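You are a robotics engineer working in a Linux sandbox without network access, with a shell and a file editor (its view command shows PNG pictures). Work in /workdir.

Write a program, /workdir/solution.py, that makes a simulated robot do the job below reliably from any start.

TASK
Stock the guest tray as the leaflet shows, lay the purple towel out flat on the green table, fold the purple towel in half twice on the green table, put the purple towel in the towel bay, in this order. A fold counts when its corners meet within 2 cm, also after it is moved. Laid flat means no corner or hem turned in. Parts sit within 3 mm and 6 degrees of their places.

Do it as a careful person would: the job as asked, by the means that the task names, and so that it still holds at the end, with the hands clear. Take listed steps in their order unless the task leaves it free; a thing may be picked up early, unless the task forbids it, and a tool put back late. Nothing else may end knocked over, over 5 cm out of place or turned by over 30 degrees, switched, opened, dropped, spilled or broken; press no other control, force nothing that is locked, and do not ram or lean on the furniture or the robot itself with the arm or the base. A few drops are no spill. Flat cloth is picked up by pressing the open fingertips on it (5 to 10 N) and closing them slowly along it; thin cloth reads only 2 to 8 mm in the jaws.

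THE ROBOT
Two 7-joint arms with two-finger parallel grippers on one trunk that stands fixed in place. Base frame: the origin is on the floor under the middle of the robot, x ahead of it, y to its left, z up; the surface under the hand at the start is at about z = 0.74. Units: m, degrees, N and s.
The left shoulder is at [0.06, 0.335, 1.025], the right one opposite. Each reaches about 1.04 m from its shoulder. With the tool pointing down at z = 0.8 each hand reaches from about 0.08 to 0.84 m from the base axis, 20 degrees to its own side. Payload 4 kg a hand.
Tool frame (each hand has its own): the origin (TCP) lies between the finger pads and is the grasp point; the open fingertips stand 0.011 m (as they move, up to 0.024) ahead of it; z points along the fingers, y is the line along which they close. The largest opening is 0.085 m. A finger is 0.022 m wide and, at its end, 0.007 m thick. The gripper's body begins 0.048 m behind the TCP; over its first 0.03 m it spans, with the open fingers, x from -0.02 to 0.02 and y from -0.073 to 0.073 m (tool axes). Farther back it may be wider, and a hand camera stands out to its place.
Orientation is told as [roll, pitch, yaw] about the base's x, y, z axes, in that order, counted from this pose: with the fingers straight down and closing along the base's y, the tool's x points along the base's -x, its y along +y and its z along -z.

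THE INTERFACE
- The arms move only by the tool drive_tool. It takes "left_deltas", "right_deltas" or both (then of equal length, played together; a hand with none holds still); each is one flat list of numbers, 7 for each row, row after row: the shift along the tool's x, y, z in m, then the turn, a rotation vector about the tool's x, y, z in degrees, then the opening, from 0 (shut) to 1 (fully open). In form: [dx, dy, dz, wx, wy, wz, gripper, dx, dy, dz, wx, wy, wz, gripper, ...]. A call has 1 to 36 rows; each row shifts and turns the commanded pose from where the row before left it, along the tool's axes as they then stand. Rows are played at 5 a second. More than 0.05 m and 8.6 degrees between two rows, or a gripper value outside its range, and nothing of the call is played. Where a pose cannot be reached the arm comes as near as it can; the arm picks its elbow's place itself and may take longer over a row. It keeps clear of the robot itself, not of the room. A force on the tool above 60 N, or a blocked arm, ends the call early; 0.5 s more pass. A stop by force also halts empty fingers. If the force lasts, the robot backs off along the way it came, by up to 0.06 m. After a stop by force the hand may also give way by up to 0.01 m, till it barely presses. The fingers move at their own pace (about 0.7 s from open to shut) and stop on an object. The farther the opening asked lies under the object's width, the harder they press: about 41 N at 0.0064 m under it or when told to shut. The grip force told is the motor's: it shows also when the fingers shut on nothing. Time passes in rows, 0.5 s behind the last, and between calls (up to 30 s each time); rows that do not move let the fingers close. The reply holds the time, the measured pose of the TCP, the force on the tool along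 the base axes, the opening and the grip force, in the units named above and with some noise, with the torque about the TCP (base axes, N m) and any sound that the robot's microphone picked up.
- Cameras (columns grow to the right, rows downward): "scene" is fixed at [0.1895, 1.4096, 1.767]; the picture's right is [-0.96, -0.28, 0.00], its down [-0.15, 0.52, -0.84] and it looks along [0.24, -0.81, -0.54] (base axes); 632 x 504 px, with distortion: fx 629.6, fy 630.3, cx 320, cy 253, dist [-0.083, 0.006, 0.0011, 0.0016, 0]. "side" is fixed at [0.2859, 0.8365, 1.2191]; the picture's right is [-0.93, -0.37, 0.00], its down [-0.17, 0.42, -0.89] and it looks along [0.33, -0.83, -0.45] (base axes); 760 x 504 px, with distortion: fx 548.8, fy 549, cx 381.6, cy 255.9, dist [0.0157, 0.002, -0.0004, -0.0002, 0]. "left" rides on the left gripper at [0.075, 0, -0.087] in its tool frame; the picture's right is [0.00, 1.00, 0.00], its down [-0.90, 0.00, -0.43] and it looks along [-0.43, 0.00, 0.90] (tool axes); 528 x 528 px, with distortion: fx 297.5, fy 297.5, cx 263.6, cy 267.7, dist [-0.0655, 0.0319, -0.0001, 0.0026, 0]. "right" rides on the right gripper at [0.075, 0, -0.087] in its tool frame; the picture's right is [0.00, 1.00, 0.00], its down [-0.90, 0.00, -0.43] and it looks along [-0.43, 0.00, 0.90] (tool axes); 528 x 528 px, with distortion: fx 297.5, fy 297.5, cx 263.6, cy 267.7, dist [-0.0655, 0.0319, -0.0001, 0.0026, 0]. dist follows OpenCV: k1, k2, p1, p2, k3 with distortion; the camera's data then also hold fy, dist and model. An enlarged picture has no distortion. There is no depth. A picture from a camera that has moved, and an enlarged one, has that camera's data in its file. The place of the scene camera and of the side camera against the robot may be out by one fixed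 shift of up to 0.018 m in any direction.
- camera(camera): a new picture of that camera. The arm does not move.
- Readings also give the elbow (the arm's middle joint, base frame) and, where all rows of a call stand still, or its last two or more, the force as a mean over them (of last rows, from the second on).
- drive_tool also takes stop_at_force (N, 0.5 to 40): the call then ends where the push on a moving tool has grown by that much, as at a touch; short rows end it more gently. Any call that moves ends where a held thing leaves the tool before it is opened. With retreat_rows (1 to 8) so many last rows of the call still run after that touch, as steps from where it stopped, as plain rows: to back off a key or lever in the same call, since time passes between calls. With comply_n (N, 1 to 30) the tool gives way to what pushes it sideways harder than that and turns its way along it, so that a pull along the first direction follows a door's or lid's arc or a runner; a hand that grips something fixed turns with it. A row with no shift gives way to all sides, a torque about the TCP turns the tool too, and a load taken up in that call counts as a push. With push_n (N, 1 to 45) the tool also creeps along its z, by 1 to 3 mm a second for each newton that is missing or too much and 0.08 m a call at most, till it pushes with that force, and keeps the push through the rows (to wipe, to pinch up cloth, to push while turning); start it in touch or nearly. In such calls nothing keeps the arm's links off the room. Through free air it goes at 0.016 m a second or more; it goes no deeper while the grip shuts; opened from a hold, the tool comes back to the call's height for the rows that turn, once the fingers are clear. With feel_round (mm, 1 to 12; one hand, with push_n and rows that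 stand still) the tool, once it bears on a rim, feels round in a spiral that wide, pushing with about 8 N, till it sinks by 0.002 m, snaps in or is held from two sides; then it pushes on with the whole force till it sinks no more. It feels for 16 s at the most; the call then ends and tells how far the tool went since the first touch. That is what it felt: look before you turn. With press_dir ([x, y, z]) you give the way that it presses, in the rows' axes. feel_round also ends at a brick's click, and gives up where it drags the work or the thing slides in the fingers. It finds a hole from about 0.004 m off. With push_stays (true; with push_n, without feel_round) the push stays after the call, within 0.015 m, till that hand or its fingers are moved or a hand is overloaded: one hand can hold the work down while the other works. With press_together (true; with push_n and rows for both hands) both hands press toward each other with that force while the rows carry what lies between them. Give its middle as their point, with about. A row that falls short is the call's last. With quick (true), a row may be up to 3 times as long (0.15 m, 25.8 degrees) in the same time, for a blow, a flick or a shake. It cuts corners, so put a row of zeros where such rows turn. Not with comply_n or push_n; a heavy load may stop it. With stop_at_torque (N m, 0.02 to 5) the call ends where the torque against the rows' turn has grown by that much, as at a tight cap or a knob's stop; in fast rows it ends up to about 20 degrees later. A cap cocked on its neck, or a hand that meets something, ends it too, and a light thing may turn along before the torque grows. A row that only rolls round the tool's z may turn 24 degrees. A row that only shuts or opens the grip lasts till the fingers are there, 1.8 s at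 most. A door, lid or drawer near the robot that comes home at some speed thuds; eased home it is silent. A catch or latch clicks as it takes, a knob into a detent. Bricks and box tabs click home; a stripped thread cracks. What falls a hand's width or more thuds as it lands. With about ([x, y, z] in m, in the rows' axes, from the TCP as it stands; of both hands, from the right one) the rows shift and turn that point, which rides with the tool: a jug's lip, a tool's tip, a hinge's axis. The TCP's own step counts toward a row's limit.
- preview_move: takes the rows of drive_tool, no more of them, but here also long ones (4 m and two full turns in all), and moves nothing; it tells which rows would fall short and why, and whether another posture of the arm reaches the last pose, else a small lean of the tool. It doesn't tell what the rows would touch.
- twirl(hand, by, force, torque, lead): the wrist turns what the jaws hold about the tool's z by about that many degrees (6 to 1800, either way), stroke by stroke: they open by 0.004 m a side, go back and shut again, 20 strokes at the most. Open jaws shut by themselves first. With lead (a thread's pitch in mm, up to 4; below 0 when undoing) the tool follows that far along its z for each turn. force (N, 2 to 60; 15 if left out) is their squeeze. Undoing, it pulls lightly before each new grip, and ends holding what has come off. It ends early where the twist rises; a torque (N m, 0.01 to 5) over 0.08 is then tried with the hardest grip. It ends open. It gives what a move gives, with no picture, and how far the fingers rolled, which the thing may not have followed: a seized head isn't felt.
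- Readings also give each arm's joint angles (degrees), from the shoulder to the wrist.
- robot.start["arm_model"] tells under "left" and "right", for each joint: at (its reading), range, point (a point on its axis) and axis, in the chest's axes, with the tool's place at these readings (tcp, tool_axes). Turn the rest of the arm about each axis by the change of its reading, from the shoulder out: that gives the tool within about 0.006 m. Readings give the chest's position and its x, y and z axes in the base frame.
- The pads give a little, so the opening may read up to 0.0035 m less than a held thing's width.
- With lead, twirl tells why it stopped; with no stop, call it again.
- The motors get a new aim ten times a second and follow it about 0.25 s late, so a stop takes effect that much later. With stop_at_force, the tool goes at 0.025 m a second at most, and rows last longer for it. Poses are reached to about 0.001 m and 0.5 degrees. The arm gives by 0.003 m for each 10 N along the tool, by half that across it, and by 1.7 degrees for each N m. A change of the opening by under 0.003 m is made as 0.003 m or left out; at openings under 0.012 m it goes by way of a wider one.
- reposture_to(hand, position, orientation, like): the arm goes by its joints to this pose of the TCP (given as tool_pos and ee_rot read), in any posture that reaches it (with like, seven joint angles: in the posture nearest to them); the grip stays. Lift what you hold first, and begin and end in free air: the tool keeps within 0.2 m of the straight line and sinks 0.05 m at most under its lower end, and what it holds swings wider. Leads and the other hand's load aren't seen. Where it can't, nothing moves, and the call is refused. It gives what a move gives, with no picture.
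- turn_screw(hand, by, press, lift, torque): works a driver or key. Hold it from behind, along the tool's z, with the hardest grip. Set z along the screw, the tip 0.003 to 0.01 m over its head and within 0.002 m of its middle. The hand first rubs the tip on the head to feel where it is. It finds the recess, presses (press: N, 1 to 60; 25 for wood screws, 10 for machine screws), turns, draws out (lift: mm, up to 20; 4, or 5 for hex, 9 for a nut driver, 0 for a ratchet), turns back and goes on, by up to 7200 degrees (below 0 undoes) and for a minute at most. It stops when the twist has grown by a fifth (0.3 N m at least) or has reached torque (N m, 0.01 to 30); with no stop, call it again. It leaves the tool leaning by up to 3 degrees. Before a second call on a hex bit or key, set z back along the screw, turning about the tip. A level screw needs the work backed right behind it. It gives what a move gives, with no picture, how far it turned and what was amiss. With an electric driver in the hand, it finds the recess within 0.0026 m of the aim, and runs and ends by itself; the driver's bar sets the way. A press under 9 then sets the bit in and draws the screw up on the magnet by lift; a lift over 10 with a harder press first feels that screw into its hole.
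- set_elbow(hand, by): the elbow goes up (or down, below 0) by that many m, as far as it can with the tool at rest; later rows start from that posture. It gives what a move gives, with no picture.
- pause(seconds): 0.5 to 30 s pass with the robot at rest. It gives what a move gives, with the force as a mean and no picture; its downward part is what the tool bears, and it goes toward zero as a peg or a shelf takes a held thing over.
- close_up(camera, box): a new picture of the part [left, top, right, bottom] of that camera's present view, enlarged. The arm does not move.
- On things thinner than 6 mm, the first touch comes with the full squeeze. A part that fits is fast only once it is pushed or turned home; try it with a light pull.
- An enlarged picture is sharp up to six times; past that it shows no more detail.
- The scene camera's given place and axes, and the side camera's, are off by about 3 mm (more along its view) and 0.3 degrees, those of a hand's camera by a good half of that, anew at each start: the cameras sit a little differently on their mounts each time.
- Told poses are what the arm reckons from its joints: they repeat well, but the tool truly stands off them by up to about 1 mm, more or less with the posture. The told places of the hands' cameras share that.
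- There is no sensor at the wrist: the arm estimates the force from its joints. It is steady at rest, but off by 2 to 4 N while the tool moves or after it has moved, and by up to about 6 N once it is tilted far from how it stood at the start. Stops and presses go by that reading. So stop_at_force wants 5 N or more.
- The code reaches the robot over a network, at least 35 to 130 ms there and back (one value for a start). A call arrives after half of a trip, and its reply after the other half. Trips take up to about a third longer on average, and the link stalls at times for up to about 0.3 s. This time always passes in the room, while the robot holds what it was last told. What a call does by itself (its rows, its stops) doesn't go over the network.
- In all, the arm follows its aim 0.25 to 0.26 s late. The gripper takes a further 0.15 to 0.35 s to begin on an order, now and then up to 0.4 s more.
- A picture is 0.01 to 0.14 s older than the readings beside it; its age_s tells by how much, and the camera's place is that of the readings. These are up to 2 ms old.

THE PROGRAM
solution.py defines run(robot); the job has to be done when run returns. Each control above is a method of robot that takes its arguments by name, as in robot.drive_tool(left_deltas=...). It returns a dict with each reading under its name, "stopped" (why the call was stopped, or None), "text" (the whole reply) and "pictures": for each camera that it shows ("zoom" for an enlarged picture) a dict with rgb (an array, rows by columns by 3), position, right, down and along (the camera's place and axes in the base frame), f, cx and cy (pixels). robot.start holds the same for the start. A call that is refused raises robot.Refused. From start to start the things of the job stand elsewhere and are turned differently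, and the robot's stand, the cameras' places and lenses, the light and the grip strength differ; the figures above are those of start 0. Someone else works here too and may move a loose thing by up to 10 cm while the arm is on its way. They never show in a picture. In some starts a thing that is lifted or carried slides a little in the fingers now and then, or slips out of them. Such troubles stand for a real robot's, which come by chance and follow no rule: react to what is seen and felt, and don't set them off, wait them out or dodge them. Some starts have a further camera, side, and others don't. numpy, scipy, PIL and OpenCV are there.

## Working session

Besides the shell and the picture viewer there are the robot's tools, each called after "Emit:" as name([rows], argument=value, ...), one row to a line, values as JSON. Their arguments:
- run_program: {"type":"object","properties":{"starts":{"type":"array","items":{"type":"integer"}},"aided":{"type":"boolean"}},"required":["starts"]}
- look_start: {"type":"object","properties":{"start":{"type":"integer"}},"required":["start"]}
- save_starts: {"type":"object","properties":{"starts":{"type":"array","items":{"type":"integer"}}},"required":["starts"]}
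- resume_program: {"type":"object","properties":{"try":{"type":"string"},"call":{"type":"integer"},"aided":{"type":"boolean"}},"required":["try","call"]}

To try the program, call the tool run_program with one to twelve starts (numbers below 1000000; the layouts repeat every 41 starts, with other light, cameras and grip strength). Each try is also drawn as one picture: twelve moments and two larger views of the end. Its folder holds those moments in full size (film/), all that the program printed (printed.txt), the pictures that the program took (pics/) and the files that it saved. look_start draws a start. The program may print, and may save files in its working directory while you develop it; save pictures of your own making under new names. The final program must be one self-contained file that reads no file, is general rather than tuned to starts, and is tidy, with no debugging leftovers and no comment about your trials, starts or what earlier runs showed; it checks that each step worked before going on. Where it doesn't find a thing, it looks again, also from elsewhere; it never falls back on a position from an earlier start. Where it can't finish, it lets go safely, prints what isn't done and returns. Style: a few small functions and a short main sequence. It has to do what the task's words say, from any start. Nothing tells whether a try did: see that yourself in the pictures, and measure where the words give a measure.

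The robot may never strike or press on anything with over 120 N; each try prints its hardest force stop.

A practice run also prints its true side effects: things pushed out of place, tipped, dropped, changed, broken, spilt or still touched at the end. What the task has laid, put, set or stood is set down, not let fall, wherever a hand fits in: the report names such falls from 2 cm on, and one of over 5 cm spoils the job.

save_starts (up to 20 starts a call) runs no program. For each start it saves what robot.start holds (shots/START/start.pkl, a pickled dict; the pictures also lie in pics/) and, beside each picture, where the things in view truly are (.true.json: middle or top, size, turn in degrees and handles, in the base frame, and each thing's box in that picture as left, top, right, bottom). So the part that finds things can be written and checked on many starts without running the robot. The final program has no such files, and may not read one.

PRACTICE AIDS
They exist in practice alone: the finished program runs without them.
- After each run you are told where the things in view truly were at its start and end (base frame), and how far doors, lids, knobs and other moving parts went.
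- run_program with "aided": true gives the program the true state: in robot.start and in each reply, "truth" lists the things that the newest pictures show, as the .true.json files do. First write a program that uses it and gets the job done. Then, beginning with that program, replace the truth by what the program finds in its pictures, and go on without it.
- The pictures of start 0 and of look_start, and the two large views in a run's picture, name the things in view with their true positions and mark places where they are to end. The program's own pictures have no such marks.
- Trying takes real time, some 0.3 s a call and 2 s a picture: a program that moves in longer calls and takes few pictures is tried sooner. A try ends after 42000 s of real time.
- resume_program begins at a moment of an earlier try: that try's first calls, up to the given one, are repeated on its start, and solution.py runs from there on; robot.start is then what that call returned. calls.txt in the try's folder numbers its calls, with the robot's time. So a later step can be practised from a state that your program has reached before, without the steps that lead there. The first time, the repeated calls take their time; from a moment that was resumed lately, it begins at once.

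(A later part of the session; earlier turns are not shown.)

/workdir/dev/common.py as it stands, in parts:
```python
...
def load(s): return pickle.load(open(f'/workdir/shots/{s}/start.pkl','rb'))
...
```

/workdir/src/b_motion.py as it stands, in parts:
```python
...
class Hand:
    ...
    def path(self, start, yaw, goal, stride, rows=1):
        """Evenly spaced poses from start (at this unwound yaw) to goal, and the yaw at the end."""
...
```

```bash
cd /workdir; ls runs | tail -40; python3 dev/fl.py 034
```

```text
020_start8
021_start10
021_start20
021_start4
021_start5
021_start8
022_start10
022_start20
022_start4
022_start5
022_start8
023_start10
023_start13
023_start20
023_start4
023_start5
023_start8
024_start13
025_start20
026_start10
027_start13
028_start20
029_start10
030_start13
031_start20
032_start10
033_start0
033_start10
033_start13
033_start20
033_start4
033_start5
033_start8
034_start0
034_start10
034_start13
034_start20
034_start4
034_start5
034_start8
# 034_start0
 f1 w ['0.0044', '0.0044'] B,C onward: pinch [0,-1] turn [2,-1] rel [2,0] | A-B0,D-C0 held [[-49,11],[-45,6]] end [[-10,5],[0,7]]
 f2 w ['0.0068'] pinch AB [[-4,16,12],[-27,5,0]] held-C0 [[-1,-26,60],[-16,-99,23],[0,0,0],[1,5,16]] end-C0 [[5,1],[10,-11],[0,0],[4,5]]
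  look AB CD AD BC AC BD [13, 6, 4, 15, 5, 17] z [14, 21, 3, 9]  stowed AB CD AD BC AC BD [7, 6, 3, 12, 6, 5] z [18, 27, 8, 13]
# 034_start10
 f1 w ['0.0055', '0.0051'] B,C onward: pinch [-2,0] turn [-2,0] rel [-2,2] | A-B0,D-C0 held [[-50,15],[-43,5]] end [[-4,9],[0,2]]
 f2 w ['0.0076'] pinch AB [[-7,7,14],[-25,1,0]] held-C0 [[2,-30,57],[-19,-95,26],[1,1,0],[-1,3,17]] end-C0 [[7,-4],[5,-8],[1,1],[2,4]]
  look AB CD AD BC AC BD [4, 3, 10, 9, 8, 12] z [13, 21, 3, 11]  stowed AB CD AD BC AC BD [3, 15, 7, 12, 12, 10] z [19, 32, 8, 13]
# 034_start13
 f1 w ['0.0048', '0.0044'] B,C onward: pinch [-2,-2] turn [-2,-1] rel [-2,0] | A-B0,D-C0 held [[-52,16],[-45,9]] end [[-6,6],[-3,8]]
 f2 w ['0.0067'] pinch AB [[-11,17,28],[-29,2,0]] held-C0 [[-2,-21,60],[-14,-89,23],[1,0,0],[-2,6,16]] end-C0 [[-1,7],[2,0],[1,0],[0,6]]
  look AB CD AD BC AC BD [8, 6, 1, 1, 7, 6] z [14, 21, 3, 8]  stowed AB CD AD BC AC BD [10, 11, 1, 9, 12, 9] z [18, 25, 8, 12]
# 034_start20
 f1 w ['0.0053', '0.0045'] B,C onward: pinch [0,0] turn [-1,2] rel [-1,2] | A-B0,D-C0 held [[-49,17],[-42,3]] end [[-4,12],[-3,4]]
 f2 w ['0.0075'] pinch AB [[-4,5,2],[-25,3,0]] held-C0 [[0,-35,55],[-12,-83,29],[1,1,0],[-3,2,17]] end-C0 [[-1,-2],[-6,-6],[1,1],[-1,3]]
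  look AB CD AD BC AC BD [6, 3, 5, 10, 4, 10] z [14, 25, 3, 9]  stowed AB CD AD BC AC BD [5, 7, 10, 6, 9, 11] z [19, 32, 8, 14]
# 034_start4
 f1 w ['0.0055', '0.0053'] B,C onward: pinch [0,0] turn [1,0] rel [0,2] | A-B0,D-C0 held [[-49,13],[-45,10]] end [[-4,8],[-2,8]]
 f2 w ['0.0071'] pinch AB [[-8,17,21],[-28,5,0]] held-C0 [[-3,-30,62],[-17,-97,26],[0,1,0],[-3,8,17]] end-C0 [[2,-1],[6,-7],[0,1],[0,8]]
  look AB CD AD BC AC BD [7, 7, 9, 10, 3, 16] z [14, 21, 3, 9]  stowed AB CD AD BC AC BD [10, 13, 17, 15, 5, 26] z [19, 25, 8, 15]
# 034_start5
 f1 w ['0.0044', '0.0044'] B,C onward: pinch [-1,0] turn [-1,0] rel [-1,2] | A-B0,D-C0 held [[-50,15],[-44,6]] end [[-4,9],[-1,4]]
 f2 w ['0.0064'] pinch AB [[-4,13,19],[-26,1,0]] held-C0 [[-3,-32,57],[-21,-95,27],[1,1,0],[-2,5,15]] end-C0 [[-2,-4],[-2,-6],[1,1],[0,5]]
  look AB CD AD BC AC BD [2, 4, 9, 8, 6, 11] z [14, 21, 3, 9]  stowed AB CD AD BC AC BD [4, 14, 14, 6, 3, 18] z [19, 25, 8, 12]
# 034_start8
 f1 w ['0.0044', '0.0052'] B,C onward: pinch [0,-2] turn [0,-2] rel [-1,0] | A-B0,D-C0 held [[-51,13],[-43,5]] end [[-7,4],[2,3]]
 f2 w ['0.0075'] pinch AB [[-11,14,22],[-26,3,0]] held-C0 [[1,-31,61],[-12,-98,25],[0,1,0],[3,2,17]] end-C0 [[8,-3],[12,-13],[0,0],[6,2]]
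  look AB CD AD BC AC BD [11, 6, 4, 18, 8, 16] z [14, 21, 3, 8]  stowed AB CD AD BC AC BD [13, 10, 9, 19, 9, 21] z [17, 26, 8, 14]
```

View /workdir/start0/pics/000_scene.png

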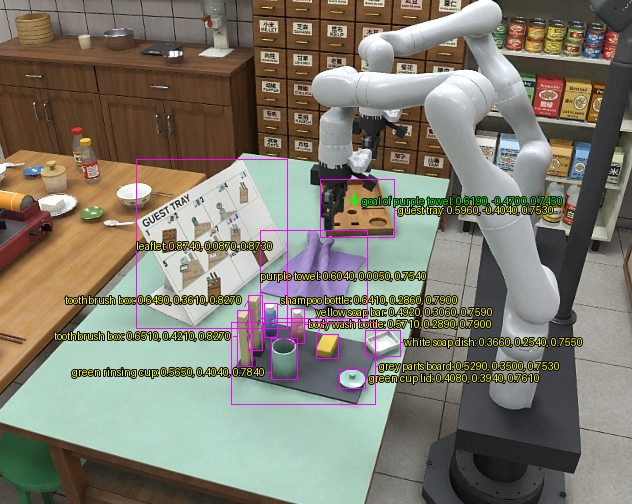

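```bash
cd /workdir && ls view | head -50; ls runs | grep 016; python3 - <<'E'
import json
t=json.load(open('shots/0/pics/000_scene.true.json')) if __import__('os').path.exists('shots/0/pics/000_scene.true.json') else None
print(json.dumps(t)[:5000])
E
ls shots/0 shots/0/pics; ls dev
```

```text
a.png
b.png
scene0.png
scene12.png
scene24.png
scene36.png
side0.png
side24.png
016_start1
016_start10
016_start11
016_start20
016_start3
016_start4
016_start6
{"time_s": 0.0, "things": [{"name": "guest tray", "centre": [0.596, -0.404, 0.753], "size": [0.21, 0.35, 0.026], "yaw": 20.0, "tilt": 0, "foot_top_z": [0.74, 0.766], "box": [320, 179, 394, 237]}, {"name": "green rinsing cup", "centre": [0.565, 0.404, 0.784], "size": [0.056, 0.056, 0.075], "yaw": -92.0, "tilt": 0, "foot_top_z": [0.747, 0.822], "box": [271, 338, 297, 379]}, {"name": "green cup lid", "centre": [0.408, 0.394, 0.761], "size": [0.057, 0.057, 0.028], "yaw": 3.0, "tilt": 0, "foot_top_z": [0.747, 0.775], "box": [339, 369, 365, 388]}, {"name": "shampoo bottle", "centre": [0.641, 0.286, 0.79], "size": [0.029, 0.029, 0.086], "yaw": -92.0, "tilt": 0, "foot_top_z": [0.747, 0.833], "box": [264, 303, 277, 337]}, {"name": "body wash bottle", "centre": [0.571, 0.289, 0.79], "size": [0.029, 0.029, 0.086], "yaw": -92.0, "tilt": 0, "foot_top_z": [0.747, 0.833], "box": [291, 308, 304, 343]}, {"name": "white soap dish", "centre": [0.366, 0.254, 0.755], "size": [0.074, 0.05, 0.018], "yaw": 50.0, "tilt": 8, "foot_top_z": [0.74, 0.77], "box": [365, 330, 400, 356]}, {"name": "yellow soap bar", "centre": [0.492, 0.306, 0.759], "size": [0.062, 0.038, 0.024], "yaw": -92.0, "tilt": 0, "foot_top_z": [0.747, 0.771], "box": [316, 334, 338, 358]}, {"name": "toothbrush box", "centre": [0.651, 0.421, 0.827], "size": [0.024, 0.018, 0.16], "yaw":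 -92.0, "tilt": 0, "foot_top_z": [0.747, 0.907], "box": [237, 310, 252, 366]}, {"name": "toothbrush box", "centre": [0.649, 0.361, 0.827], "size": [0.024, 0.018, 0.16], "yaw": -92.0, "tilt": 0, "foot_top_z": [0.747, 0.907], "box": [248, 295, 262, 350]}, {"name": "purple towel", "centre": [0.604, 0.005, 0.754], "corners": [[0.489, -0.117, 0.743], [0.687, -0.168, 0.758], [0.731, 0.129, 0.743], [0.484, 0.175, 0.744]], "top_z": 0.783, "own_corners": [[0.731, 0.129, 0.743], [0.484, 0.175, 0.744], [0.489, -0.117, 0.743], [0.687, -0.168, 0.758]], "lies_open": 0.62, "box": [260, 230, 367, 318]}, {"name": "green table", "top": [0.72, 0.0, 0.74], "size": [1.44, 0.8], "yaw": -90.0}, {"name": "towel bay", "top": [0.619, -0.47, 0.745], "size": [0.194, 0.194], "yaw": 20.0}, {"name": "grey parts board", "centre": [0.529, 0.35, 0.753], "size": [0.2, 0.3, 0.027], "yaw": -92.0, "tilt": 0, "foot_top_z": [0.74, 0.767], "box": [231, 322, 375, 404]}, {"name": "leaflet", "centre": [0.874, 0.087, 0.873], "size": [0.42, 0.193, 0.265], "yaw": -105.0, "tilt": 0, "foot_top_z": [0.74, 1.005], "box": [136, 159, 287, 328]}]}
shots/0:
pics
start.pkl

shots/0/pics:
000_left.json
000_left.png
000_left.true.json
000_right.json
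000_right.png
000_right.true.json
000_scene.json
000_scene.png
000_scene.true.json
000_side.json
000_side.png
000_side.true.json
col.py
common.py
e1.py
e2.py
e3.py
e4.py
e5.py
e6.py
e7.py
e8.py
exp_base.py
fl.py
h_towel_old.py
kv.py
last.py
lib.py
s1.py
t1.py
t10.py
t11.py
t12.py
t13.py
t14.py
t15.py
t16.py
t17.py
t2.py
t3.py
t4.py
t5.py
t6.py
t7.py
t8.py
t9.py
tl.sh
ts.py
var.py
xl.sh
y_exp_023.py
y_exp_033.py
y_rel.py
```

```bash
cd /workdir && for d in runs/016_start*; do echo "## $d"; grep -n "Trouble\|stopped\|SLID\|TRUTH\|end" $d/log.txt | cut -c1-220; done
```

```text
## runs/016_start1
206:[251 400 1760] end
## runs/016_start10
23:[29 56 144] stopped: stopped in row 10 (right hand): the held thing left the tool; the commanded pose is now the measured one []
24:[29 56 144] Trouble: stopped in row 10 (right hand): the held thing left the tool; the commanded pose is now the measured one
36:[43 70 205] Trouble: the cup is not to be seen
48:[57 92 283] Trouble: neither hand can get at the cup
60:[71 117 404] Trouble: neither hand can get at the cup
61:[71 117 404] end
## runs/016_start11
23:[28 53 141] Trouble: the fingers missed the cup
39:[48 84 212] Trouble: the fingers missed the cup
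55:[67 107 299] Trouble: the fingers missed the cup
78:[97 153 514] Trouble: the fingers missed the cup
79:[97 153 514] end
## runs/016_start20
45:[57 95 269] stopped: stopped in row 6 (right hand): the held thing left the tool; the commanded pose is now the measured one []
46:[57 95 269] Trouble: stopped in row 6 (right hand): the held thing left the tool; the commanded pose is now the measured one
142:[170 257 1110] Trouble: the toothbrush box would not go into its seat
145:[175 264 1152] SLID
185:[226 359 1561] SLID
195:[235 368 1613] Trouble: the soap dish does not sit in its place
215:[267 424 1830] SLID
238:[294 474 2010] SLID
253:[310 496 2076] stopped: stopped in row 6 (left hand): the held thing left the tool; the commanded pose is now the measured one []
254:[310 496 2076] Trouble: stopped in row 6 (left hand): the held thing left the tool; the commanded pose is now the measured one
271:[342 552 2229] stopped: stopped in row 7 (right hand): the held thing left the tool; the commanded pose is now the measured one []
272:[342 552 2229] Trouble: stopped in row 7 (right hand): the held thing left the tool; the commanded pose is now the measured one
302:[391 636 2507] stopped: stopped in row 5 (left hand): the held thing left the tool; the commanded pose is now the measured one []
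303:[391 636 2507] Trouble: stopped in row 5 (left hand): the held thing left the tool; the commanded pose is now the measured one
329:[432 697 2766] end
## runs/016_start3
25:[30 53 134] Trouble: the fingers missed the cup
40:[49 76 190] Trouble: the fingers missed the cup
55:[68 100 253] Trouble: the fingers missed the cup
70:[87 125 374] Trouble: the fingers missed the cup
71:[87 125 374] end
## runs/016_start4
23:[28 49 117] Trouble: the fingers missed the cup
45:[59 101 300] Trouble: the fingers missed the cup
67:[90 152 527] Trouble: the fingers missed the cup
263:[339 550 2130] end
## runs/016_start6
23:[28 52 138] Trouble: the fingers missed the cup
38:[48 85 214] Trouble: the fingers missed the cup
53:[68 118 337] Trouble: the fingers missed the cup
68:[88 150 490] Trouble: the fingers missed the cup
69:[88 150 490] end
```

```bash
cd /workdir && sed -n 1,62p runs/016_start10/log.txt | grep -v update | cut -c1-200; echo; ls runs/016_start10 runs/016_start10/film | head -60; cat runs/016_start10/calls.txt | sed -n 20,32p | cut -c1-200
```

```text
[12 14 58] relay cup left 0.13 [ 472. -148.  740.] yaw 0.0 tilt 0.0 grip [ 0.   0.  70.4] yaw -105.0 tilt 180.0
[14 22 64] close cup 0.7 [407.8 236.9 746.9] yaw -0.1 tilt 3.1
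[14 22 65]   level 0.75 [409.1 240.6 747. ] yaw -0.3 tilt 0.0 TRUE err [ 0.1 -0.4  0.5] yaw 68.0 tilt 0 z 0.784
[17 28 77] grip cup 0.056 0.0557 18.8 [-0.3 -0.3  0.3] r[ 0.1 -0.  -0.2] [21.7, 28.1, 10.0, 121.2, -9.0, 31.3, 99.8]
[19 32 91] in hand cup 0.77 [-0.1  0.  -0. ] r[-0.   0.1 -0. ] | slid 0.76 [-0.2  0.1  0.7] r[-0.   0.3 -0. ]
[19 32 91]    exp TRUE err [-0.1 -0.8  0.3] yaw 68.0 tilt 0 z 0.798 fit [-0.  -0.6  0.3] y slid [ 0.  -0.4 -0.4] y
[21 36 101] set down 0.2 [-1.1, 0.1, 0.6]
[23 42 112] seat cup 0.37 grip [ 0.   0.  70.4] yaw -30.0 tilt 180.0
[25 48 125] close cup 0.71 [ 467.8 -148.1  738. ] yaw 1.3 tilt 2.6
[25 48 125]   level 0.69 [ 471.7 -148.5  740. ] yaw 3.4 tilt 0.0 TRUE err [-0.3 -0.5  0.5] yaw 68.0 tilt 0 z 0.777
[28 53 136] grip cup 0.056 0.0557 18.0 [-0.5 -0.  -0.2] r[ 0.  -0.  -0.4] [32.1, 36.7, 12.4, 104.5, -11.5, 40.0, -42.7]
[29 56 144] stopped: stopped in row 10 (right hand): the held thing left the tool; the commanded pose is now the measured one []
[29 56 144] Trouble: stopped in row 10 (right hand): the held thing left the tool; the commanded pose is now the measured one
[43 70 205] Trouble: the cup is not to be seen
[57 92 283] Trouble: neither hand can get at the cup
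[71 117 404] Trouble: neither hand can get at the cup
[71 117 404] end

runs/016_start10:
calls.txt
film
film.png
log.txt
pics
printed.txt
s011.pkl
s029.pkl
s043.pkl
s057.pkl
s071.pkl
solution.py
v014_cup_close.pkl
v019_cup_relay.pkl
v025_cup_close.pkl

runs/016_start10/film:
00_0s.png
01_14s.png
02_20s.png
03_32s.png
04_47s.png
05_58s.png
06_66s.png
07_80s.png
08_90s.png
09_108s.png
10_115s.png
11_125s.png
20 33.8 s drive_tool
21 36.1 s drive_tool
22 37.4 s drive_tool
23 41.6 s drive_tool
24 47.5 s drive_tool
25 47.6 s camera
26 48.8 s drive_tool
27 51.4 s drive_tool
28 53.0 s drive_tool
29 55.5 s drive_tool
30 56.3 s drive_tool
31 57.1 s drive_tool
32 58.1 s drive_tool
```

```bash
cd /workdir && grep -v "update\|elbow\|   ->" runs/016_start20/log.txt | grep "grip \|SLID\|stopped\|in hand\|exp\|Trouble\|relay\|seat " | cut -c1-190 | head -150
```

```text
[12 11 55] relay cup left 0.07 [384. -24. 740.] yaw 0.0 tilt 0.0 grip [ 0.   0.  70.4] yaw -150.0 tilt 180.0
[17 25 73] grip cup 0.056 0.0555 19.3 [-0.4 -0.1  0.3] r[ 0.   0.3 -0.2] [3.4, 41.6, 4.4, 91.1, -4.1, 47.7, 152.5]
[19 29 87] in hand cup 0.78 [-0.7  0.2  0. ] r[-0.1  0.3 -0. ] | slid 0.78 [-0.7  0.3  0.1] r[-0.2  0.3  0. ]
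[19 29 87]    exp TRUE err [-0.8 -0.3 -0.5] yaw -95.0 tilt 0 z 0.8 fit [-0.1  0.3 -0.5] y slid [-0.1  0.3 -0.6] y
[23 38 106] seat cup 0.52 grip [ 0.   0.  70.4] yaw -90.0 tilt 180.0
[28 50 134] grip cup 0.056 0.0555 19.3 [ 0.6 -0.2 -0.9] r[0.3 0.  0.3] [52.8, 36.3, 13.9, 105.4, -12.6, 39.6, -122.1]
[30 55 149] in hand cup 0.81 [ 0.1  0.3 -0. ] r[-0.2 -0.   0. ] | slid 0.83 [ 0.4  0.5 -0.4] r[-0.3  0.1  0. ]
[30 55 149]    exp TRUE err [ 0.6  0.7 -0.2] yaw -105.0 tilt 0 z 0.821 fit [ 0.4  0.7 -0.2] y slid [0.3 0.4 0.2] yaw 
[30 55 149] tray 0.91 [ 583.3 -527.4  740.3] yaw -41.1 tilt 0.2 seat moved [-0.2 -0.8 -0.3] r[0.1 0.1 0.1] part off [ -0.2   1.2 -29.3
[32 56 153] in hand cup 0.82 [ 0.1  0.1 -0. ] r[-0.1  0.   0. ] | slid 0.83 [ 0.4  0.2 -0.4] r[-0.1  0.1  0. ]
[32 56 153]    exp TRUE err [0.5 1.3 0.4] yaw -106.0 tilt 0 z 0.811 fit [0.4 1.3 0.4] yaw  slid [0.4 1.  0.8] yaw 
[32 56 153] tray 0.91 [ 583.1 -527.5  740.4] yaw -41.1 tilt 0.1 seat moved [0.2 0.2 0. ] r[-0. -0.  0.] part off [ -0.1   0.1 -19.9
[40 63 179] relay lid left 0.03 [384. -24. 740.] yaw 0.0 tilt 0.0 grip [ 0.   0.  39.1] yaw -135.0 tilt 180.0
[45 72 198] grip lid 0.015 0.0155 20.7 [0.3 0.3 0.2] r[ 0.3  0.2 -0.2] [3.9, 36.8, 6.2, 111.2, -7.7, 32.3, 142.4]
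[47 77 212] in hand lid 0.64 [-0.   0.3 -0. ] r[-0. -0. -0.] | slid 0.64 [0.9 0.3 4.7] r[ 0.  10.8 -0. ]
[47 77 212]    exp TRUE err [0.2 0.6 0.6] yaw -95.0 tilt 1 z 0.775 fit [0.1 0.8 0.6] yaw  slid [ 1.2  2.  -4.4] y
[51 85 230] seat lid 0.35 grip [ 0.   0.  39.1] yaw -105.0 tilt 180.0
[56 93 259] grip lid 0.015 0.0155 16.6 [ 0.  -0.2  0.3] r[-0.2 -0.4 -0.2] [55.1, 40.4, 18.0, 106.6, -20.7, 35.9, -129.1]
[57 95 269] stopped: stopped in row 6 (right hand): the held thing left the tool; the commanded pose is now the measured one []
[57 95 269] Trouble: stopped in row 6 (right hand): the held thing left the tool; the commanded pose is now the measured one
[72 112 363] seat lid 0.79 grip [ 0.   0.  39.1] yaw -90.0 tilt 180.0
[77 128 420] grip lid 0.015 0.0155 18.3 [-0.1  0.1 -0.7] r[-0.3  0.3  0.1] [56.9, 41.0, 20.7, 105.6, -22.2, 37.8, -113.1]
[79 133 450] in hand lid 0.63 [ 0.3  0.2 -0. ] r[-0.1 -0.  -0. ] | slid 0.65 [ 0.1  0.1 -0.4] r[-0.1 -1.5 -0. ]
[79 133 450]    exp TRUE err [-0.   1.6  0.3] yaw -108.0 tilt 0 z 0.86 fit [-0.2  1.3  0.3] y slid [-0.2  1.2  0.7] y
[79 133 450] tray 0.9 [ 583.1 -527.4  740.3] yaw -41.1 tilt 0.1 seat moved [-0.4 -0.6 -0.3] r[ 0.1  0.  -0.1] part off [  1.3   1.4 -23.3
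[81 134 459] in hand lid 0.65 [-0.1 -0.1 -0. ] r[-0. -0. -0.] | slid 0.66 [-0.1 -0.1 -0.6] r[ 0. -1. -0.]
[81 134 459]    exp TRUE err [-0.3  1.4  0.3] yaw -108.0 tilt 1 z 0.85 fit [-0.2  1.5  0.3] y slid [-0.3  1.3  0.9] y
[81 134 459] tray 0.89 [ 583.2 -527.4  740.4] yaw -41.1 tilt 0.1 seat moved [-0. -0.  0.] r[ 0. -0. -0.] part off [ -0.1   0.4 -13.3
[88 141 496] relay toothbrush box left 0.3 [384. -24. 740.] yaw 165.0 tilt 0.0 grip [  0.    0.  149.4] yaw 180.0 tilt 180.0
[93 149 534] grip toothbrush box 0.018 0.0175 15.2 [-0.5  0.  -0.3] r[0.1 0.1 0.4] [13.6, 45.9, 17.5, 66.2, -13.5, 69.7, 97.7]
[95 154 564] in hand toothbrush box 0.79 [-1.6 -0.5  0. ] r[ 0.1  0.1 -0. ] | slid 0.8 [-0.3 -0.6 -0.1] r[ 0.2  0.5 -0. ]
[95 154 564]    exp TRUE err [-0.1 -0.9 -0.5] yaw -15.0 tilt 0 z 0.842 fit [-1.6 -0.1 -0.5] y slid [-1.  -0.3 -0.4] y
[99 164 613] seat toothbrush box 0.13 grip [  0.   0. 149.] yaw 90.0 tilt 180.0
[104 172 646] grip toothbrush box 0.024 0.0235 13.5 [-0.4 -0.4  0.3] r[-0.1  0.4  0.3] [61.4, 30.2, 26.9, 100.2, -16.2, 53.8, -133.1]
[106 177 681] in hand toothbrush box 0.8 [-0.3 -0.1 -0. ] r[-0.   0.1 -0. ] | slid 0.8 [-0.9 -0.1  2.2] r[0.1 0.8 0. ]
[106 177 681]    exp TRUE err [ 0.4 -0.1  0.1] yaw -41.0 tilt 0 z 0.864 fit [0.8 0.2 0.1] yaw  slid [ 1.7  1.4 -2.1] y
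[106 177 681] tray 0.9 [ 583.  -527.3  740.3] yaw -41.1 tilt 0.0 seat moved [ 0.1 -0.   0. ] r[-0.  -0.   0.1] part off [ -0.4   0.1 -39.1
[108 178 690] in hand toothbrush box 0.8 [ 0.1 -0.4 -0. ] r[0.1 0.  0. ] | slid 0.8 [-0.3 -0.3  1.6] r[0.2 0.6 0. ]
[108 178 690]    exp TRUE err [0.4 1.  0.6] yaw -41.0 tilt 0 z 0.853 fit [0.6 0.8 0.6] yaw  slid [ 1.2  1.8 -1. ] y
[108 178 690] tray 0.89 [ 583.1 -527.5  740.3] yaw -41.2 tilt 0.0 seat moved [ 0.1 -0.3 -0. ] r[-0. -0.  0.] part off [ -0.1   0.4 -28.6
[116 187 743] relay toothbrush box left 0.17 [384. -24. 740.] yaw 60.0 tilt 0.0 grip [  0.    0.  149.4] yaw 180.0 tilt 180.0
[121 195 772] grip toothbrush box 0.018 0.0175 14.5 [-0.3 -0.5 -0.5] r[ 0.1 -0.2 -0.1] [15.2, 48.3, 33.7, 65.9, -25.6, 72.6, 111.1]
[123 200 802] in hand toothbrush box 0.8 [-0.5  0.3  0. ] r[-0.1  0.2  0. ] | slid 0.81 [-0.1  0.5  1.4] r[-0.2  0.9 -0. ]
[123 200 802]    exp TRUE err [-0.6 -0.  -0.4] yaw -120.0 tilt 0 z 0.843 fit [-0.4  0.7 -0.4] y slid [-0.2  1.2 -1.9] y
[127 208 844] seat toothbrush box 2.03 grip [  6.1  -0.  150.7] yaw -0.0 tilt 165.0
[132 220 905] grip toothbrush box 0.018 0.0175 14.8 [ 0.2 -0.9 -0.4] r[0.1 0.1 0.4] [40.3, 38.9, -10.0, 83.1, 9.6, 73.4, 7.7]
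[134 226 940] in hand toothbrush box 0.66 [-1.7  0.1  0.5] r[-0.1 -0.   0. ] | slid 0.68 [-6.4  0.   2.2] r[-0.1 -1.8  0.1]
[134 226 940]    exp TRUE err [ 0.5 -0.2 -0.3] yaw -41.0 tilt 0 z 0.864 fit [ 1.7 -1.4 -0.4] y slid [ 3.6 -3.1 -0.9] y
[134 226 940] tray 0.85 [ 583.  -527.4  740. ] yaw -41.2 tilt 0.0 seat moved [ 0.1 -0.1 -0. ] r[0. 0. 0.] part off [-12.9   0.5 -36.5
[136 228 949] in hand toothbrush box 0.56 [0.4 0.2 0. ] r[-0.  0. -0.] | slid 0.57 [-5.2 -0.1  2.3] r[ 0.1 -1.8  0. ]
[136 228 949]    exp TRUE err [ 1.4 -1.1  0.3] yaw -41.0 tilt 0 z 0.854 fit [ 1.3 -0.8  0.2] y slid [ 3.8 -3.1 -0.6] y
[136 228 949] tray 0.84 [ 582.7 -527.2  739.9] yaw -41.2 tilt 0.0 seat moved [ 0.4 -0.  -0.1] r[0. 0. 0.] part off [ -7.6  -0.6 -28.2
[142 232 986] in hand toothbrush box 0.56 [-0.1 -0.2  0.1] r[ 0. -0. -0.] | slid 0.56 [-1.7 -0.4  1.5] r[ 0.1 -0.   0. ]
[142 232 986]    exp TRUE err [ 1.5 -0.3  0.3] yaw -41.0 tilt 0 z 0.854 fit [ 1.5 -0.5  0.3] y slid [ 2.8 -1.8 -0.6] y
[142 232 986] tray 0.85 [ 582.8 -527.2  740. ] yaw -41.2 tilt 0.0 seat moved [-0.2  0.   0.1] r[0.  0.  0.1] part off [ -7.8   0.4 -28.2
[148 238 1012] in hand toothbrush box 0.56 [-0.6 -0.   0.1] r[ 0.1 -0.1 -0. ] | slid 0.58 [-4.1 -0.1  1.4] r[ 0.1 -1.3 -0. ]
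[148 238 1012]    exp TRUE err [ 1.7 -1.  -0.1] yaw -42.0 tilt 0 z 0.854 fit [ 2.2 -1.2 -0.1] y slid [ 3.6 -2.5 -0.4] y
[148 238 1012] tray 0.85 [ 583.3 -527.4  740.1] yaw -41.2 tilt 0.0 seat moved [-0.3  0.2  0.1] r[-0.   0.  -0.1] part off [ -7.5   0.9 -28. 
[154 242 1039] in hand toothbrush box 0.56 [-0.3 -0.4  0.1] r[ 0.1 -0.1 -0. ] | slid 0.57 [-4.2 -0.4  1.8] r[ 0.1 -1.2  0. ]
[154 242 1039]    exp TRUE err [ 1.2 -1.3 -1. ] yaw -41.0 tilt 1 z 0.854 fit [ 1.2 -1.6 -1. ] y slid [ 3.2 -3.4 -1.7] y
[154 242 1039] tray 0.85 [ 583.  -527.4  740. ] yaw -41.2 tilt 0.0 seat moved [ 0.1 -0.2 -0. ] r[0.  0.  0.1] part off [ -7.8  -1.7 -26.9
[160 248 1063] in hand toothbrush box 0.57 [0.2 0.  0.1] r[ 0. -0. -0.] | slid 0.57 [ 0.8 -0.1  0.4] r[ 0.1  0.6 -0. ]
[160 248 1063]    exp TRUE err [ 1.8 -1.1 -0.3] yaw -41.0 tilt 1 z 0.854 fit [ 1.7 -0.9 -0.4] y slid [ 2.  -1.2 -0.9] y
[160 248 1063] tray 0.84 [ 582.8 -527.1  739.8] yaw -41.2 tilt 0.0 seat moved [ 0.4  0.  -0.1] r[0. 0. 0.] part off [ -7.9  -0.2 -27.5
[166 253 1090] in hand toothbrush box 0.57 [-0.2 -0.4  0.1] r[ 0.1 -0.1 -0. ] | slid 0.57 [-3.6 -0.5  1.6] r[ 0.1 -1.1 -0. ]
[166 253 1090]    exp TRUE err [ 1.6 -0.5 -0. ] yaw -41.0 tilt 1 z 0.854 fit [ 1.5 -0.7 -0.1] y slid [ 3.2 -2.2 -0.6] y
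[166 253 1090] tray 0.84 [ 582.7 -527.1  740.1] yaw -41.2 tilt 0.0 seat moved [ 0.1  0.1 -0. ] r[-0.   0.  -0.1] part off [ -7.6  -0.1 -27.9
[170 257 1110] Trouble: the toothbrush box would not go into its seat
[175 264 1152] in hand toothbrush box 0.81 [ 4.7  0.4 -1. ] r[ 0.1  0.  -0. ] | slid 0.91 [4.4 0.1 1.8] r[-0.   1.8 -0. ]
[175 264 1152]    exp TRUE err [ 0.9 -1.7  1.8] yaw -41.0 tilt 1 z 0.84 fit [-2.3  1.9  1.6] y slid [-0.  -0.7 -1.1] y
[175 264 1152] SLID
[189 279 1219] seat toothbrush box 2.38 grip [  6.1   0.  150.7] yaw 180.0 tilt 165.0
[194 293 1260] grip toothbrush box 0.018 0.0175 15.0 [ 0.1 -0.  -0.6] r[-0.3  0.3 -0.2] [50.0, 29.8, -6.5, 100.2, 22.7, 54.7, -111.0]
[196 299 1298] in hand toothbrush box 0.66 [-0.8 -0.   0.1] r[ 0.1 -0.6  0. ] | slid 0.67 [-1.1 -0.2  0.3] r[ 0.1 -0.7  0.1]
[196 299 1298]    exp TRUE err [1.1 0.5 2.3] yaw -41.0 tilt 1 z 0.858 fit [1.1 0.3 2. ] yaw  slid [1.  0.5 1.7] yaw 
[196 299 1298] tray 0.81 [ 583.3 -526.9  740. ] yaw -41.1 tilt 0.1 seat moved [ 0.6 -1.1 -0. ] r[ 0.1  0.1 -0.1] part off [  5.9   2.1 -34.7
[198 300 1306] in hand toothbrush box 0.64 [-0.5 -0.7 -0. ] r[-0.1 -0.1 -0. ] | slid 0.65 [-0.9 -0.9  0.4] r[ 0.  -0.2  0. ]
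[198 300 1306]    exp TRUE err [ 0.6 -0.3  1.7] yaw -41.0 tilt 0 z 0.853 fit [0.9 0.5 1.6] yaw  slid [0.7 0.7 1.1] yaw 
[198 300 1306] tray 0.8 [ 583.4 -526.7  740.1] yaw -41.1 tilt 0.0 seat moved [ 0.1 -0.1  0. ] r[-0.  -0.   0.1] part off [  7.5  -0.  -28.6
[207 311 1375] relay soap dish left 2.31 [392.  60. 740.] yaw 45.0 tilt 0.0 grip [-5.   0.  29.9] yaw -0.0 tilt 165.0
[213 327 1434] grip soap dish 0.05 0.0512 19.2 [-0.4 -0.4 -0.2] r[ 0.   0.1 -0.1] [29.9, 37.8, 27.4, 126.0, -7.8, 27.7, -114.5]
[215 332 1463] in hand soap dish 0.61 [-0.1 -0.7 -0.1] r[-0.1 -0.1  0.2] | slid 0.76 [-3.2 -1.6 -0.7] r[  0.1 -10.5  -0.1]
[215 332 1463]    exp TRUE err [-0.3  0.  -4.9] yaw 45.0 tilt 7 z 0.776 fit [-0.9  0.5 -4.9] y slid [-2.5 -0.  -5.2] y
[219 344 1506] seat soap dish 3.15 grip [ 0.   0.  23.1] yaw -90.0 tilt 180.0
[224 354 1537] grip soap dish 0.074 0.074 18.3 [0.  0.9 0. ] r[ 0.3 -0.3  0.3] [49.2, 46.8, 0.0, 92.9, -0.3, 39.9, -94.6]
[226 359 1561] in hand soap dish 0.61 [ 4.6  1.1 -0. ] r[-0.   0.1 -0. ] | slid 0.77 [-3.4  1.6  7.9] r[ 0.  -2.4  0. ]
[226 359 1561]    exp TRUE err [0.2 0.4 4.5] yaw -41.0 tilt 0 z 0.79 fit [-3.6 -2.4  4.5] y slid [ 0.9  3.7 -3.4] y
[226 359 1561] SLID
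[226 359 1561] tray 0.87 [ 583.  -527.3  740.5] yaw -41.1 tilt 0.0 seat moved [ 0.5  0.1 -0. ] r[-0.  -0.  -0.1] part off [ -5.6   1.4 -16.6
[228 360 1569] in hand soap dish 0.79 [ 0.3 -3.2  0. ] r[-0.1  0.1  0. ] | slid 0.79 [ 0.1 -0.1 -0.7] r[-0.  -2.3  0.1]
[228 360 1569]    exp TRUE err [ 1.3  3.8 -4.1] yaw -41.0 tilt 2 z 0.787 fit [ 3.6  1.5 -4.1] y slid [ 1.1  3.3 -3.4] y
[228 360 1569] tray 0.85 [ 582.7 -527.   740. ] yaw -41.0 tilt 0.0 seat moved [0.3 0.4 0. ] r[ 0.  0. -0.] part off [  0.8  -3.2 -12.9
[235 368 1613] Trouble: the soap dish does not sit in its place
[250 387 1688] relay soap dish right 1.8 [380. -44. 740.] yaw -15.0 tilt 0.0 grip [ 0.   0.  23.1] yaw 90.0 tilt 180.0
[255 398 1725] grip soap dish 0.074 0.074 18.3 [-0.5  0.3 -0.9] r[ 0.2  0.1 -0.2] [-15.3, 46.4, -5.1, 87.3, 4.8, 46.6, 57.7]
[257 403 1748] in hand soap dish 0.7 [ 0.3 -0.1  0. ] r[-0.1 -0.3  0.1] | slid 0.78 [-3.6 -1.5  3.3] r[-0.3 -4.3  0.2]
[257 403 1748]    exp TRUE err [-0.2  0.9  0.1] yaw -15.0 tilt 0 z 0.77 fit [-0.3  1.2  0.1] y slid [-2.5 -1.5 -3.2] y
[260 407 1771] seat soap dish 3.36 grip [ 0.   0.  23.1] yaw -90.0 tilt 180.0
[265 419 1808] grip soap dish 0.074 0.074 18.7 [ 0.1 -0.   0.1] r[ 0.4  0.2 -0.2] [61.4, 42.8, 28.6, 110.8, -33.8, 34.8, -115.6]
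[267 424 1830] in hand soap dish 0.56 [2.9 1.9 0. ] r[-0.1  0.2  0. ] | slid 0.77 [-4.3  1.7  8.1] r[-0.  -4.   0.1]
[267 424 1830]    exp TRUE err [0.3 0.  3.9] yaw -41.0 tilt 1 z 0.788 fit [-3.1 -0.9  3.9] y slid [ 1.4  3.8 -4.2] y
[267 424 1830] SLID
[267 424 1830] tray 0.85 [ 582.8 -527.4  740.2] yaw -41.1 tilt 0.1 seat moved [-0.3 -0.4 -0.5] r[ 0.1 -0.1 -0.1] part off [ -2.1   3.1 -13.8
[269 425 1838] in hand soap dish 0.81 [-0.1 -0.2 -0. ] r[-0.   0.1  0. ] | slid 0.76 [-0.5 -0.   0.3] r[ 0.  -1.4 -0. ]
[269 425 1838]    exp TRUE err [ 0.8  3.2 -4.4] yaw -41.0 tilt 5 z 0.787 fit [ 1.   3.1 -4.4] y slid [ 1.   3.3 -4.8] y
[269 425 1838] tray 0.86 [ 582.9 -527.4  740.2] yaw -41.1 tilt 0.0 seat moved [ 0.1 -0.1  0. ] r[ 0.  0. -0.] part off [  0.3   0.1 -12.6
[276 431 1874] relay soap left 1.51 [380. -44. 740.] yaw -15.0 tilt 0.0 grip [-0.  -4.4 34.6] yaw 90.0 tilt 165.0
[281 444 1918] grip soap 0.062 0.0648 19.5 [-0.3  0.3 -0.4] r[-0.2 -0.1 -0.4] [41.2, 36.8, 11.3, 120.1, 10.1, 32.6, -135.0]
[283 448 1933] in hand soap 0.69 [-0.7 -0.1 -0.3] r[-0.  0.  0.] | slid 0.75 [-0.9  0.5 -1.8] r[-0.1 -6.5  0.1]
[283 448 1933]    exp TRUE err [-1.1 -1.3 -6.3] yaw -16.0 tilt 11 z 0.779 fit [-1.5 -2.  -6.2] y slid [-0.7 -1.5 -4.8] y
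[287 460 1966] seat soap 2.36 grip [ 0.   0.  33.1] yaw -90.0 tilt 180.0
[292 470 1990] grip soap 0.062 0.062 18.0 [-0.2  0.  -0.6] r[-0.  0.  0.] [62.6, 41.8, 30.1, 110.3, -33.8, 36.9, -117.0]
[294 474 2010] in hand soap 0.69 [ 2.2  1.4 -0. ] r[ 0.  0. -0.] | slid 0.93 [-0.7  0.   4.7] r[ 0.  -3.  -0.1]
[294 474 2010]    exp TRUE err [0.6 1.3 4.2] yaw -41.0 tilt 1 z 0.804 fit [-1.8  0.5  4.2] y slid [ 0.6  1.3 -0.5] y
[294 474 2010] SLID
[294 474 2010] tray 0.84 [ 583.2 -527.2  740.3] yaw -41.2 tilt 0.0 seat moved [-0.6 -0.2  0. ] r[0.  0.  0.2] part off [  0.6   0.7 -27.5
[296 476 2014] in hand soap 0.94 [-0.   0.1 -0. ] r[-0. -0.  0.] | slid 0.94 [ 0.2  0.  -0.2] r[0.  0.5 0. ]
[296 476 2014]    exp TRUE err [ 1.3  1.  -0.8] yaw -41.0 tilt 2 z 0.8 fit [ 1.2  1.1 -0.7] y slid [ 1.2  1.  -0.6] y
[296 476 2014] tray 0.85 [ 583.2 -527.1  740.2] yaw -41.2 tilt 0.0 seat moved [-0.  0. -0.] r[ 0.  0. -0.] part off [  1.1   0.2 -23.2
[304 485 2051] relay shampoo left 0.01 [380. -44. 740.] yaw 0.0 tilt 0.0 grip [ 0.   0.  72.4] yaw -150.0 tilt 180.0
[309 494 2071] grip shampoo 0.03 0.03 17.8 [-0.4  0.5 -0.6] r[ 0. -0.  0.] [-1.7, 54.4, -29.6, 69.7, 26.9, 62.5, 120.2]
[310 496 2076] stopped: stopped in row 6 (left hand): the held thing left the tool; the commanded pose is now the measured one []
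[310 496 2076] Trouble: stopped in row 6 (left hand): the held thing left the tool; the commanded pose is now the measured one
[325 515 2133] relay shampoo left 0.01 [384. -24. 740.] yaw 0.0 tilt 0.0 grip [ 0.   0.  72.4] yaw -150.0 tilt 180.0
[330 525 2155] grip shampoo 0.03 0.03 18.1 [-0.3 -0.  -1. ] r[ 0.5  0.1 -0.3] [-3.1, 53.4, -30.1, 72.3, 26.9, 60.9, 120.0]
[332 529 2169] in hand shampoo 0.85 [ 0.6  0.8 -0. ] r[-0.6  0.2  0. ] | slid 0.85 [0.8 0.9 0. ] r[-0.7  0.3  0. ]
[332 529 2169]    exp TRUE err [ 0.  -0.5 -0.5] yaw -96.0 tilt 0 z 0.804 fit [-0.5 -0.4 -0.5] y slid [-0.6 -0.4 -0.5] y
[336 538 2191] seat shampoo 0.83 grip [ 0.   0.  72.4] yaw -105.0 tilt 180.0
[341 550 2222] grip shampoo 0.03 0.03 17.2 [-0.6 -0.1  0.3] r[ 0.1 -0.1  0.3] [55.0, 36.6, 17.3, 105.3, -15.8, 40.4, -134.2]
[342 552 2229] stopped: stopped in row 7 (right hand): the held thing left the tool; the commanded pose is now the measured one []
[342 552 2229] Trouble: stopped in row 7 (right hand): the held thing left the tool; the commanded pose is now the measured one
[357 570 2283] relay shampoo right 3.81 [ 384. -236.  740.] yaw 120.0 tilt 0.0 grip [-19.4   0.   68.1] yaw 180.0 tilt 120.0
[362 585 2319] grip shampoo 0.03 0.0295 18.6 [ 0.2 -1.1 -0.5] r[0.5 0.3 0. ] [94.5, 46.3, 29.8, 117.0, 26.3, 24.5, -117.6]
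[364 591 2344] in hand shampoo 0.85 [ 0.   0.7 -0.1] r[-0.5  0.1  0.5] | slid 0.87 [ 0.9  0.8 -1.4] r[-0.4  0.8  0.8]
[364 591 2344]    exp TRUE err [0.1 1.7 1.4] yaw -146.0 tilt 2 z 0.804 fit [-0.   1.6  1.4] y slid [0.6 0.7 1.4] yaw 
[367 595 2363] seat shampoo 0.48 grip [ 0.   0.  72.4] yaw -120.0 tilt 180.0
[372 605 2389] grip shampoo 0.03 0.0295 17.2 [-0.3 -0.2  0.1] r[-0.1 -0.2 -0.1] [37.0, 28.6, 28.3, 126.2, -26.6, 30.9, -108.3]
[374 609 2409] in hand shampoo 0.83 [-0.5  0.2 -0. ] r[ 0.   0.2 -0. ] | slid 0.83 [-0.3  0.2 -0.4] r[ 0.1  0.1 -0. ]
[374 609 2409]    exp TRUE err [-0.3  0.5  0.5] yaw -157.0 tilt 0 z 0.828 fit [-0.1  1.2  0.5] y slid [-0.3  1.   0.9] y
[374 609 2409] tray 0.85 [ 583.  -527.1  740.3] yaw -41.2 tilt 0.1 seat moved [-0.8 -0.5 -0.5] r[ 0.1 -0.1 -0. ] part off [  1.8   1.1 -40.5
[376 610 2416] in hand shampoo 0.82 [ 0.4 -0.2 -0. ] r[ 0.   0.1 -0. ] | slid 0.82 [ 4.8  0.3 -0.5] r[-0.3  3.2 -0. ]
[376 610 2416]    exp TRUE err [ 0.4  1.3 -0.3] yaw -157.0 tilt 0 z 0.817 fit [ 0.3  1.  -0.3] y slid [-1.3 -0.4  0.1] y
[376 610 2416] tray 0.84 [ 583.  -527.4  740.2] yaw -41.2 tilt 0.0 seat moved [ 0.3 -0.2 -0. ] r[0.  0.  0.1] part off [ -0.   -0.4 -28.7
[384 618 2458] relay body wash left 0.14 [ 384. -236.  740.] yaw 0.0 tilt 0.0 grip [ 0.   0.  72.4] yaw -90.0 tilt 180.0
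[390 635 2502] grip body wash 0.03 0.03 17.6 [ 0.3 -0.5 -0.9] r[ 0.3 -0.2  0. ] [-2.7, 28.7, -19.1, 121.6, 17.8, 32.0, 60.6]
[391 636 2507] stopped: stopped in row 5 (left hand): the held thing left the tool; the commanded pose is now the measured one []
[391 636 2507] Trouble: stopped in row 5 (left hand): the held thing left the tool; the commanded pose is now the measured one
[405 648 2551] relay body wash left 0.01 [388.  -8. 740.] yaw 0.0 tilt 0.0 grip [ 0.   0.  72.4] yaw -150.0 tilt 180.0
[410 658 2584] grip body wash 0.03 0.0295 17.4 [-0.2 -0.1 -0.1] r[-0.  -0.  -0.3] [-10.4, 31.0, -29.1, 120.9, 26.3, 34.3, 112.3]
[412 661 2606] in hand body wash 0.85 [-0.2  0.1 -0. ] r[-0.1  0.1  0. ] | slid 0.85 [-0.2  0.2  0.2] r[-0.2  0.3  0. ]
```

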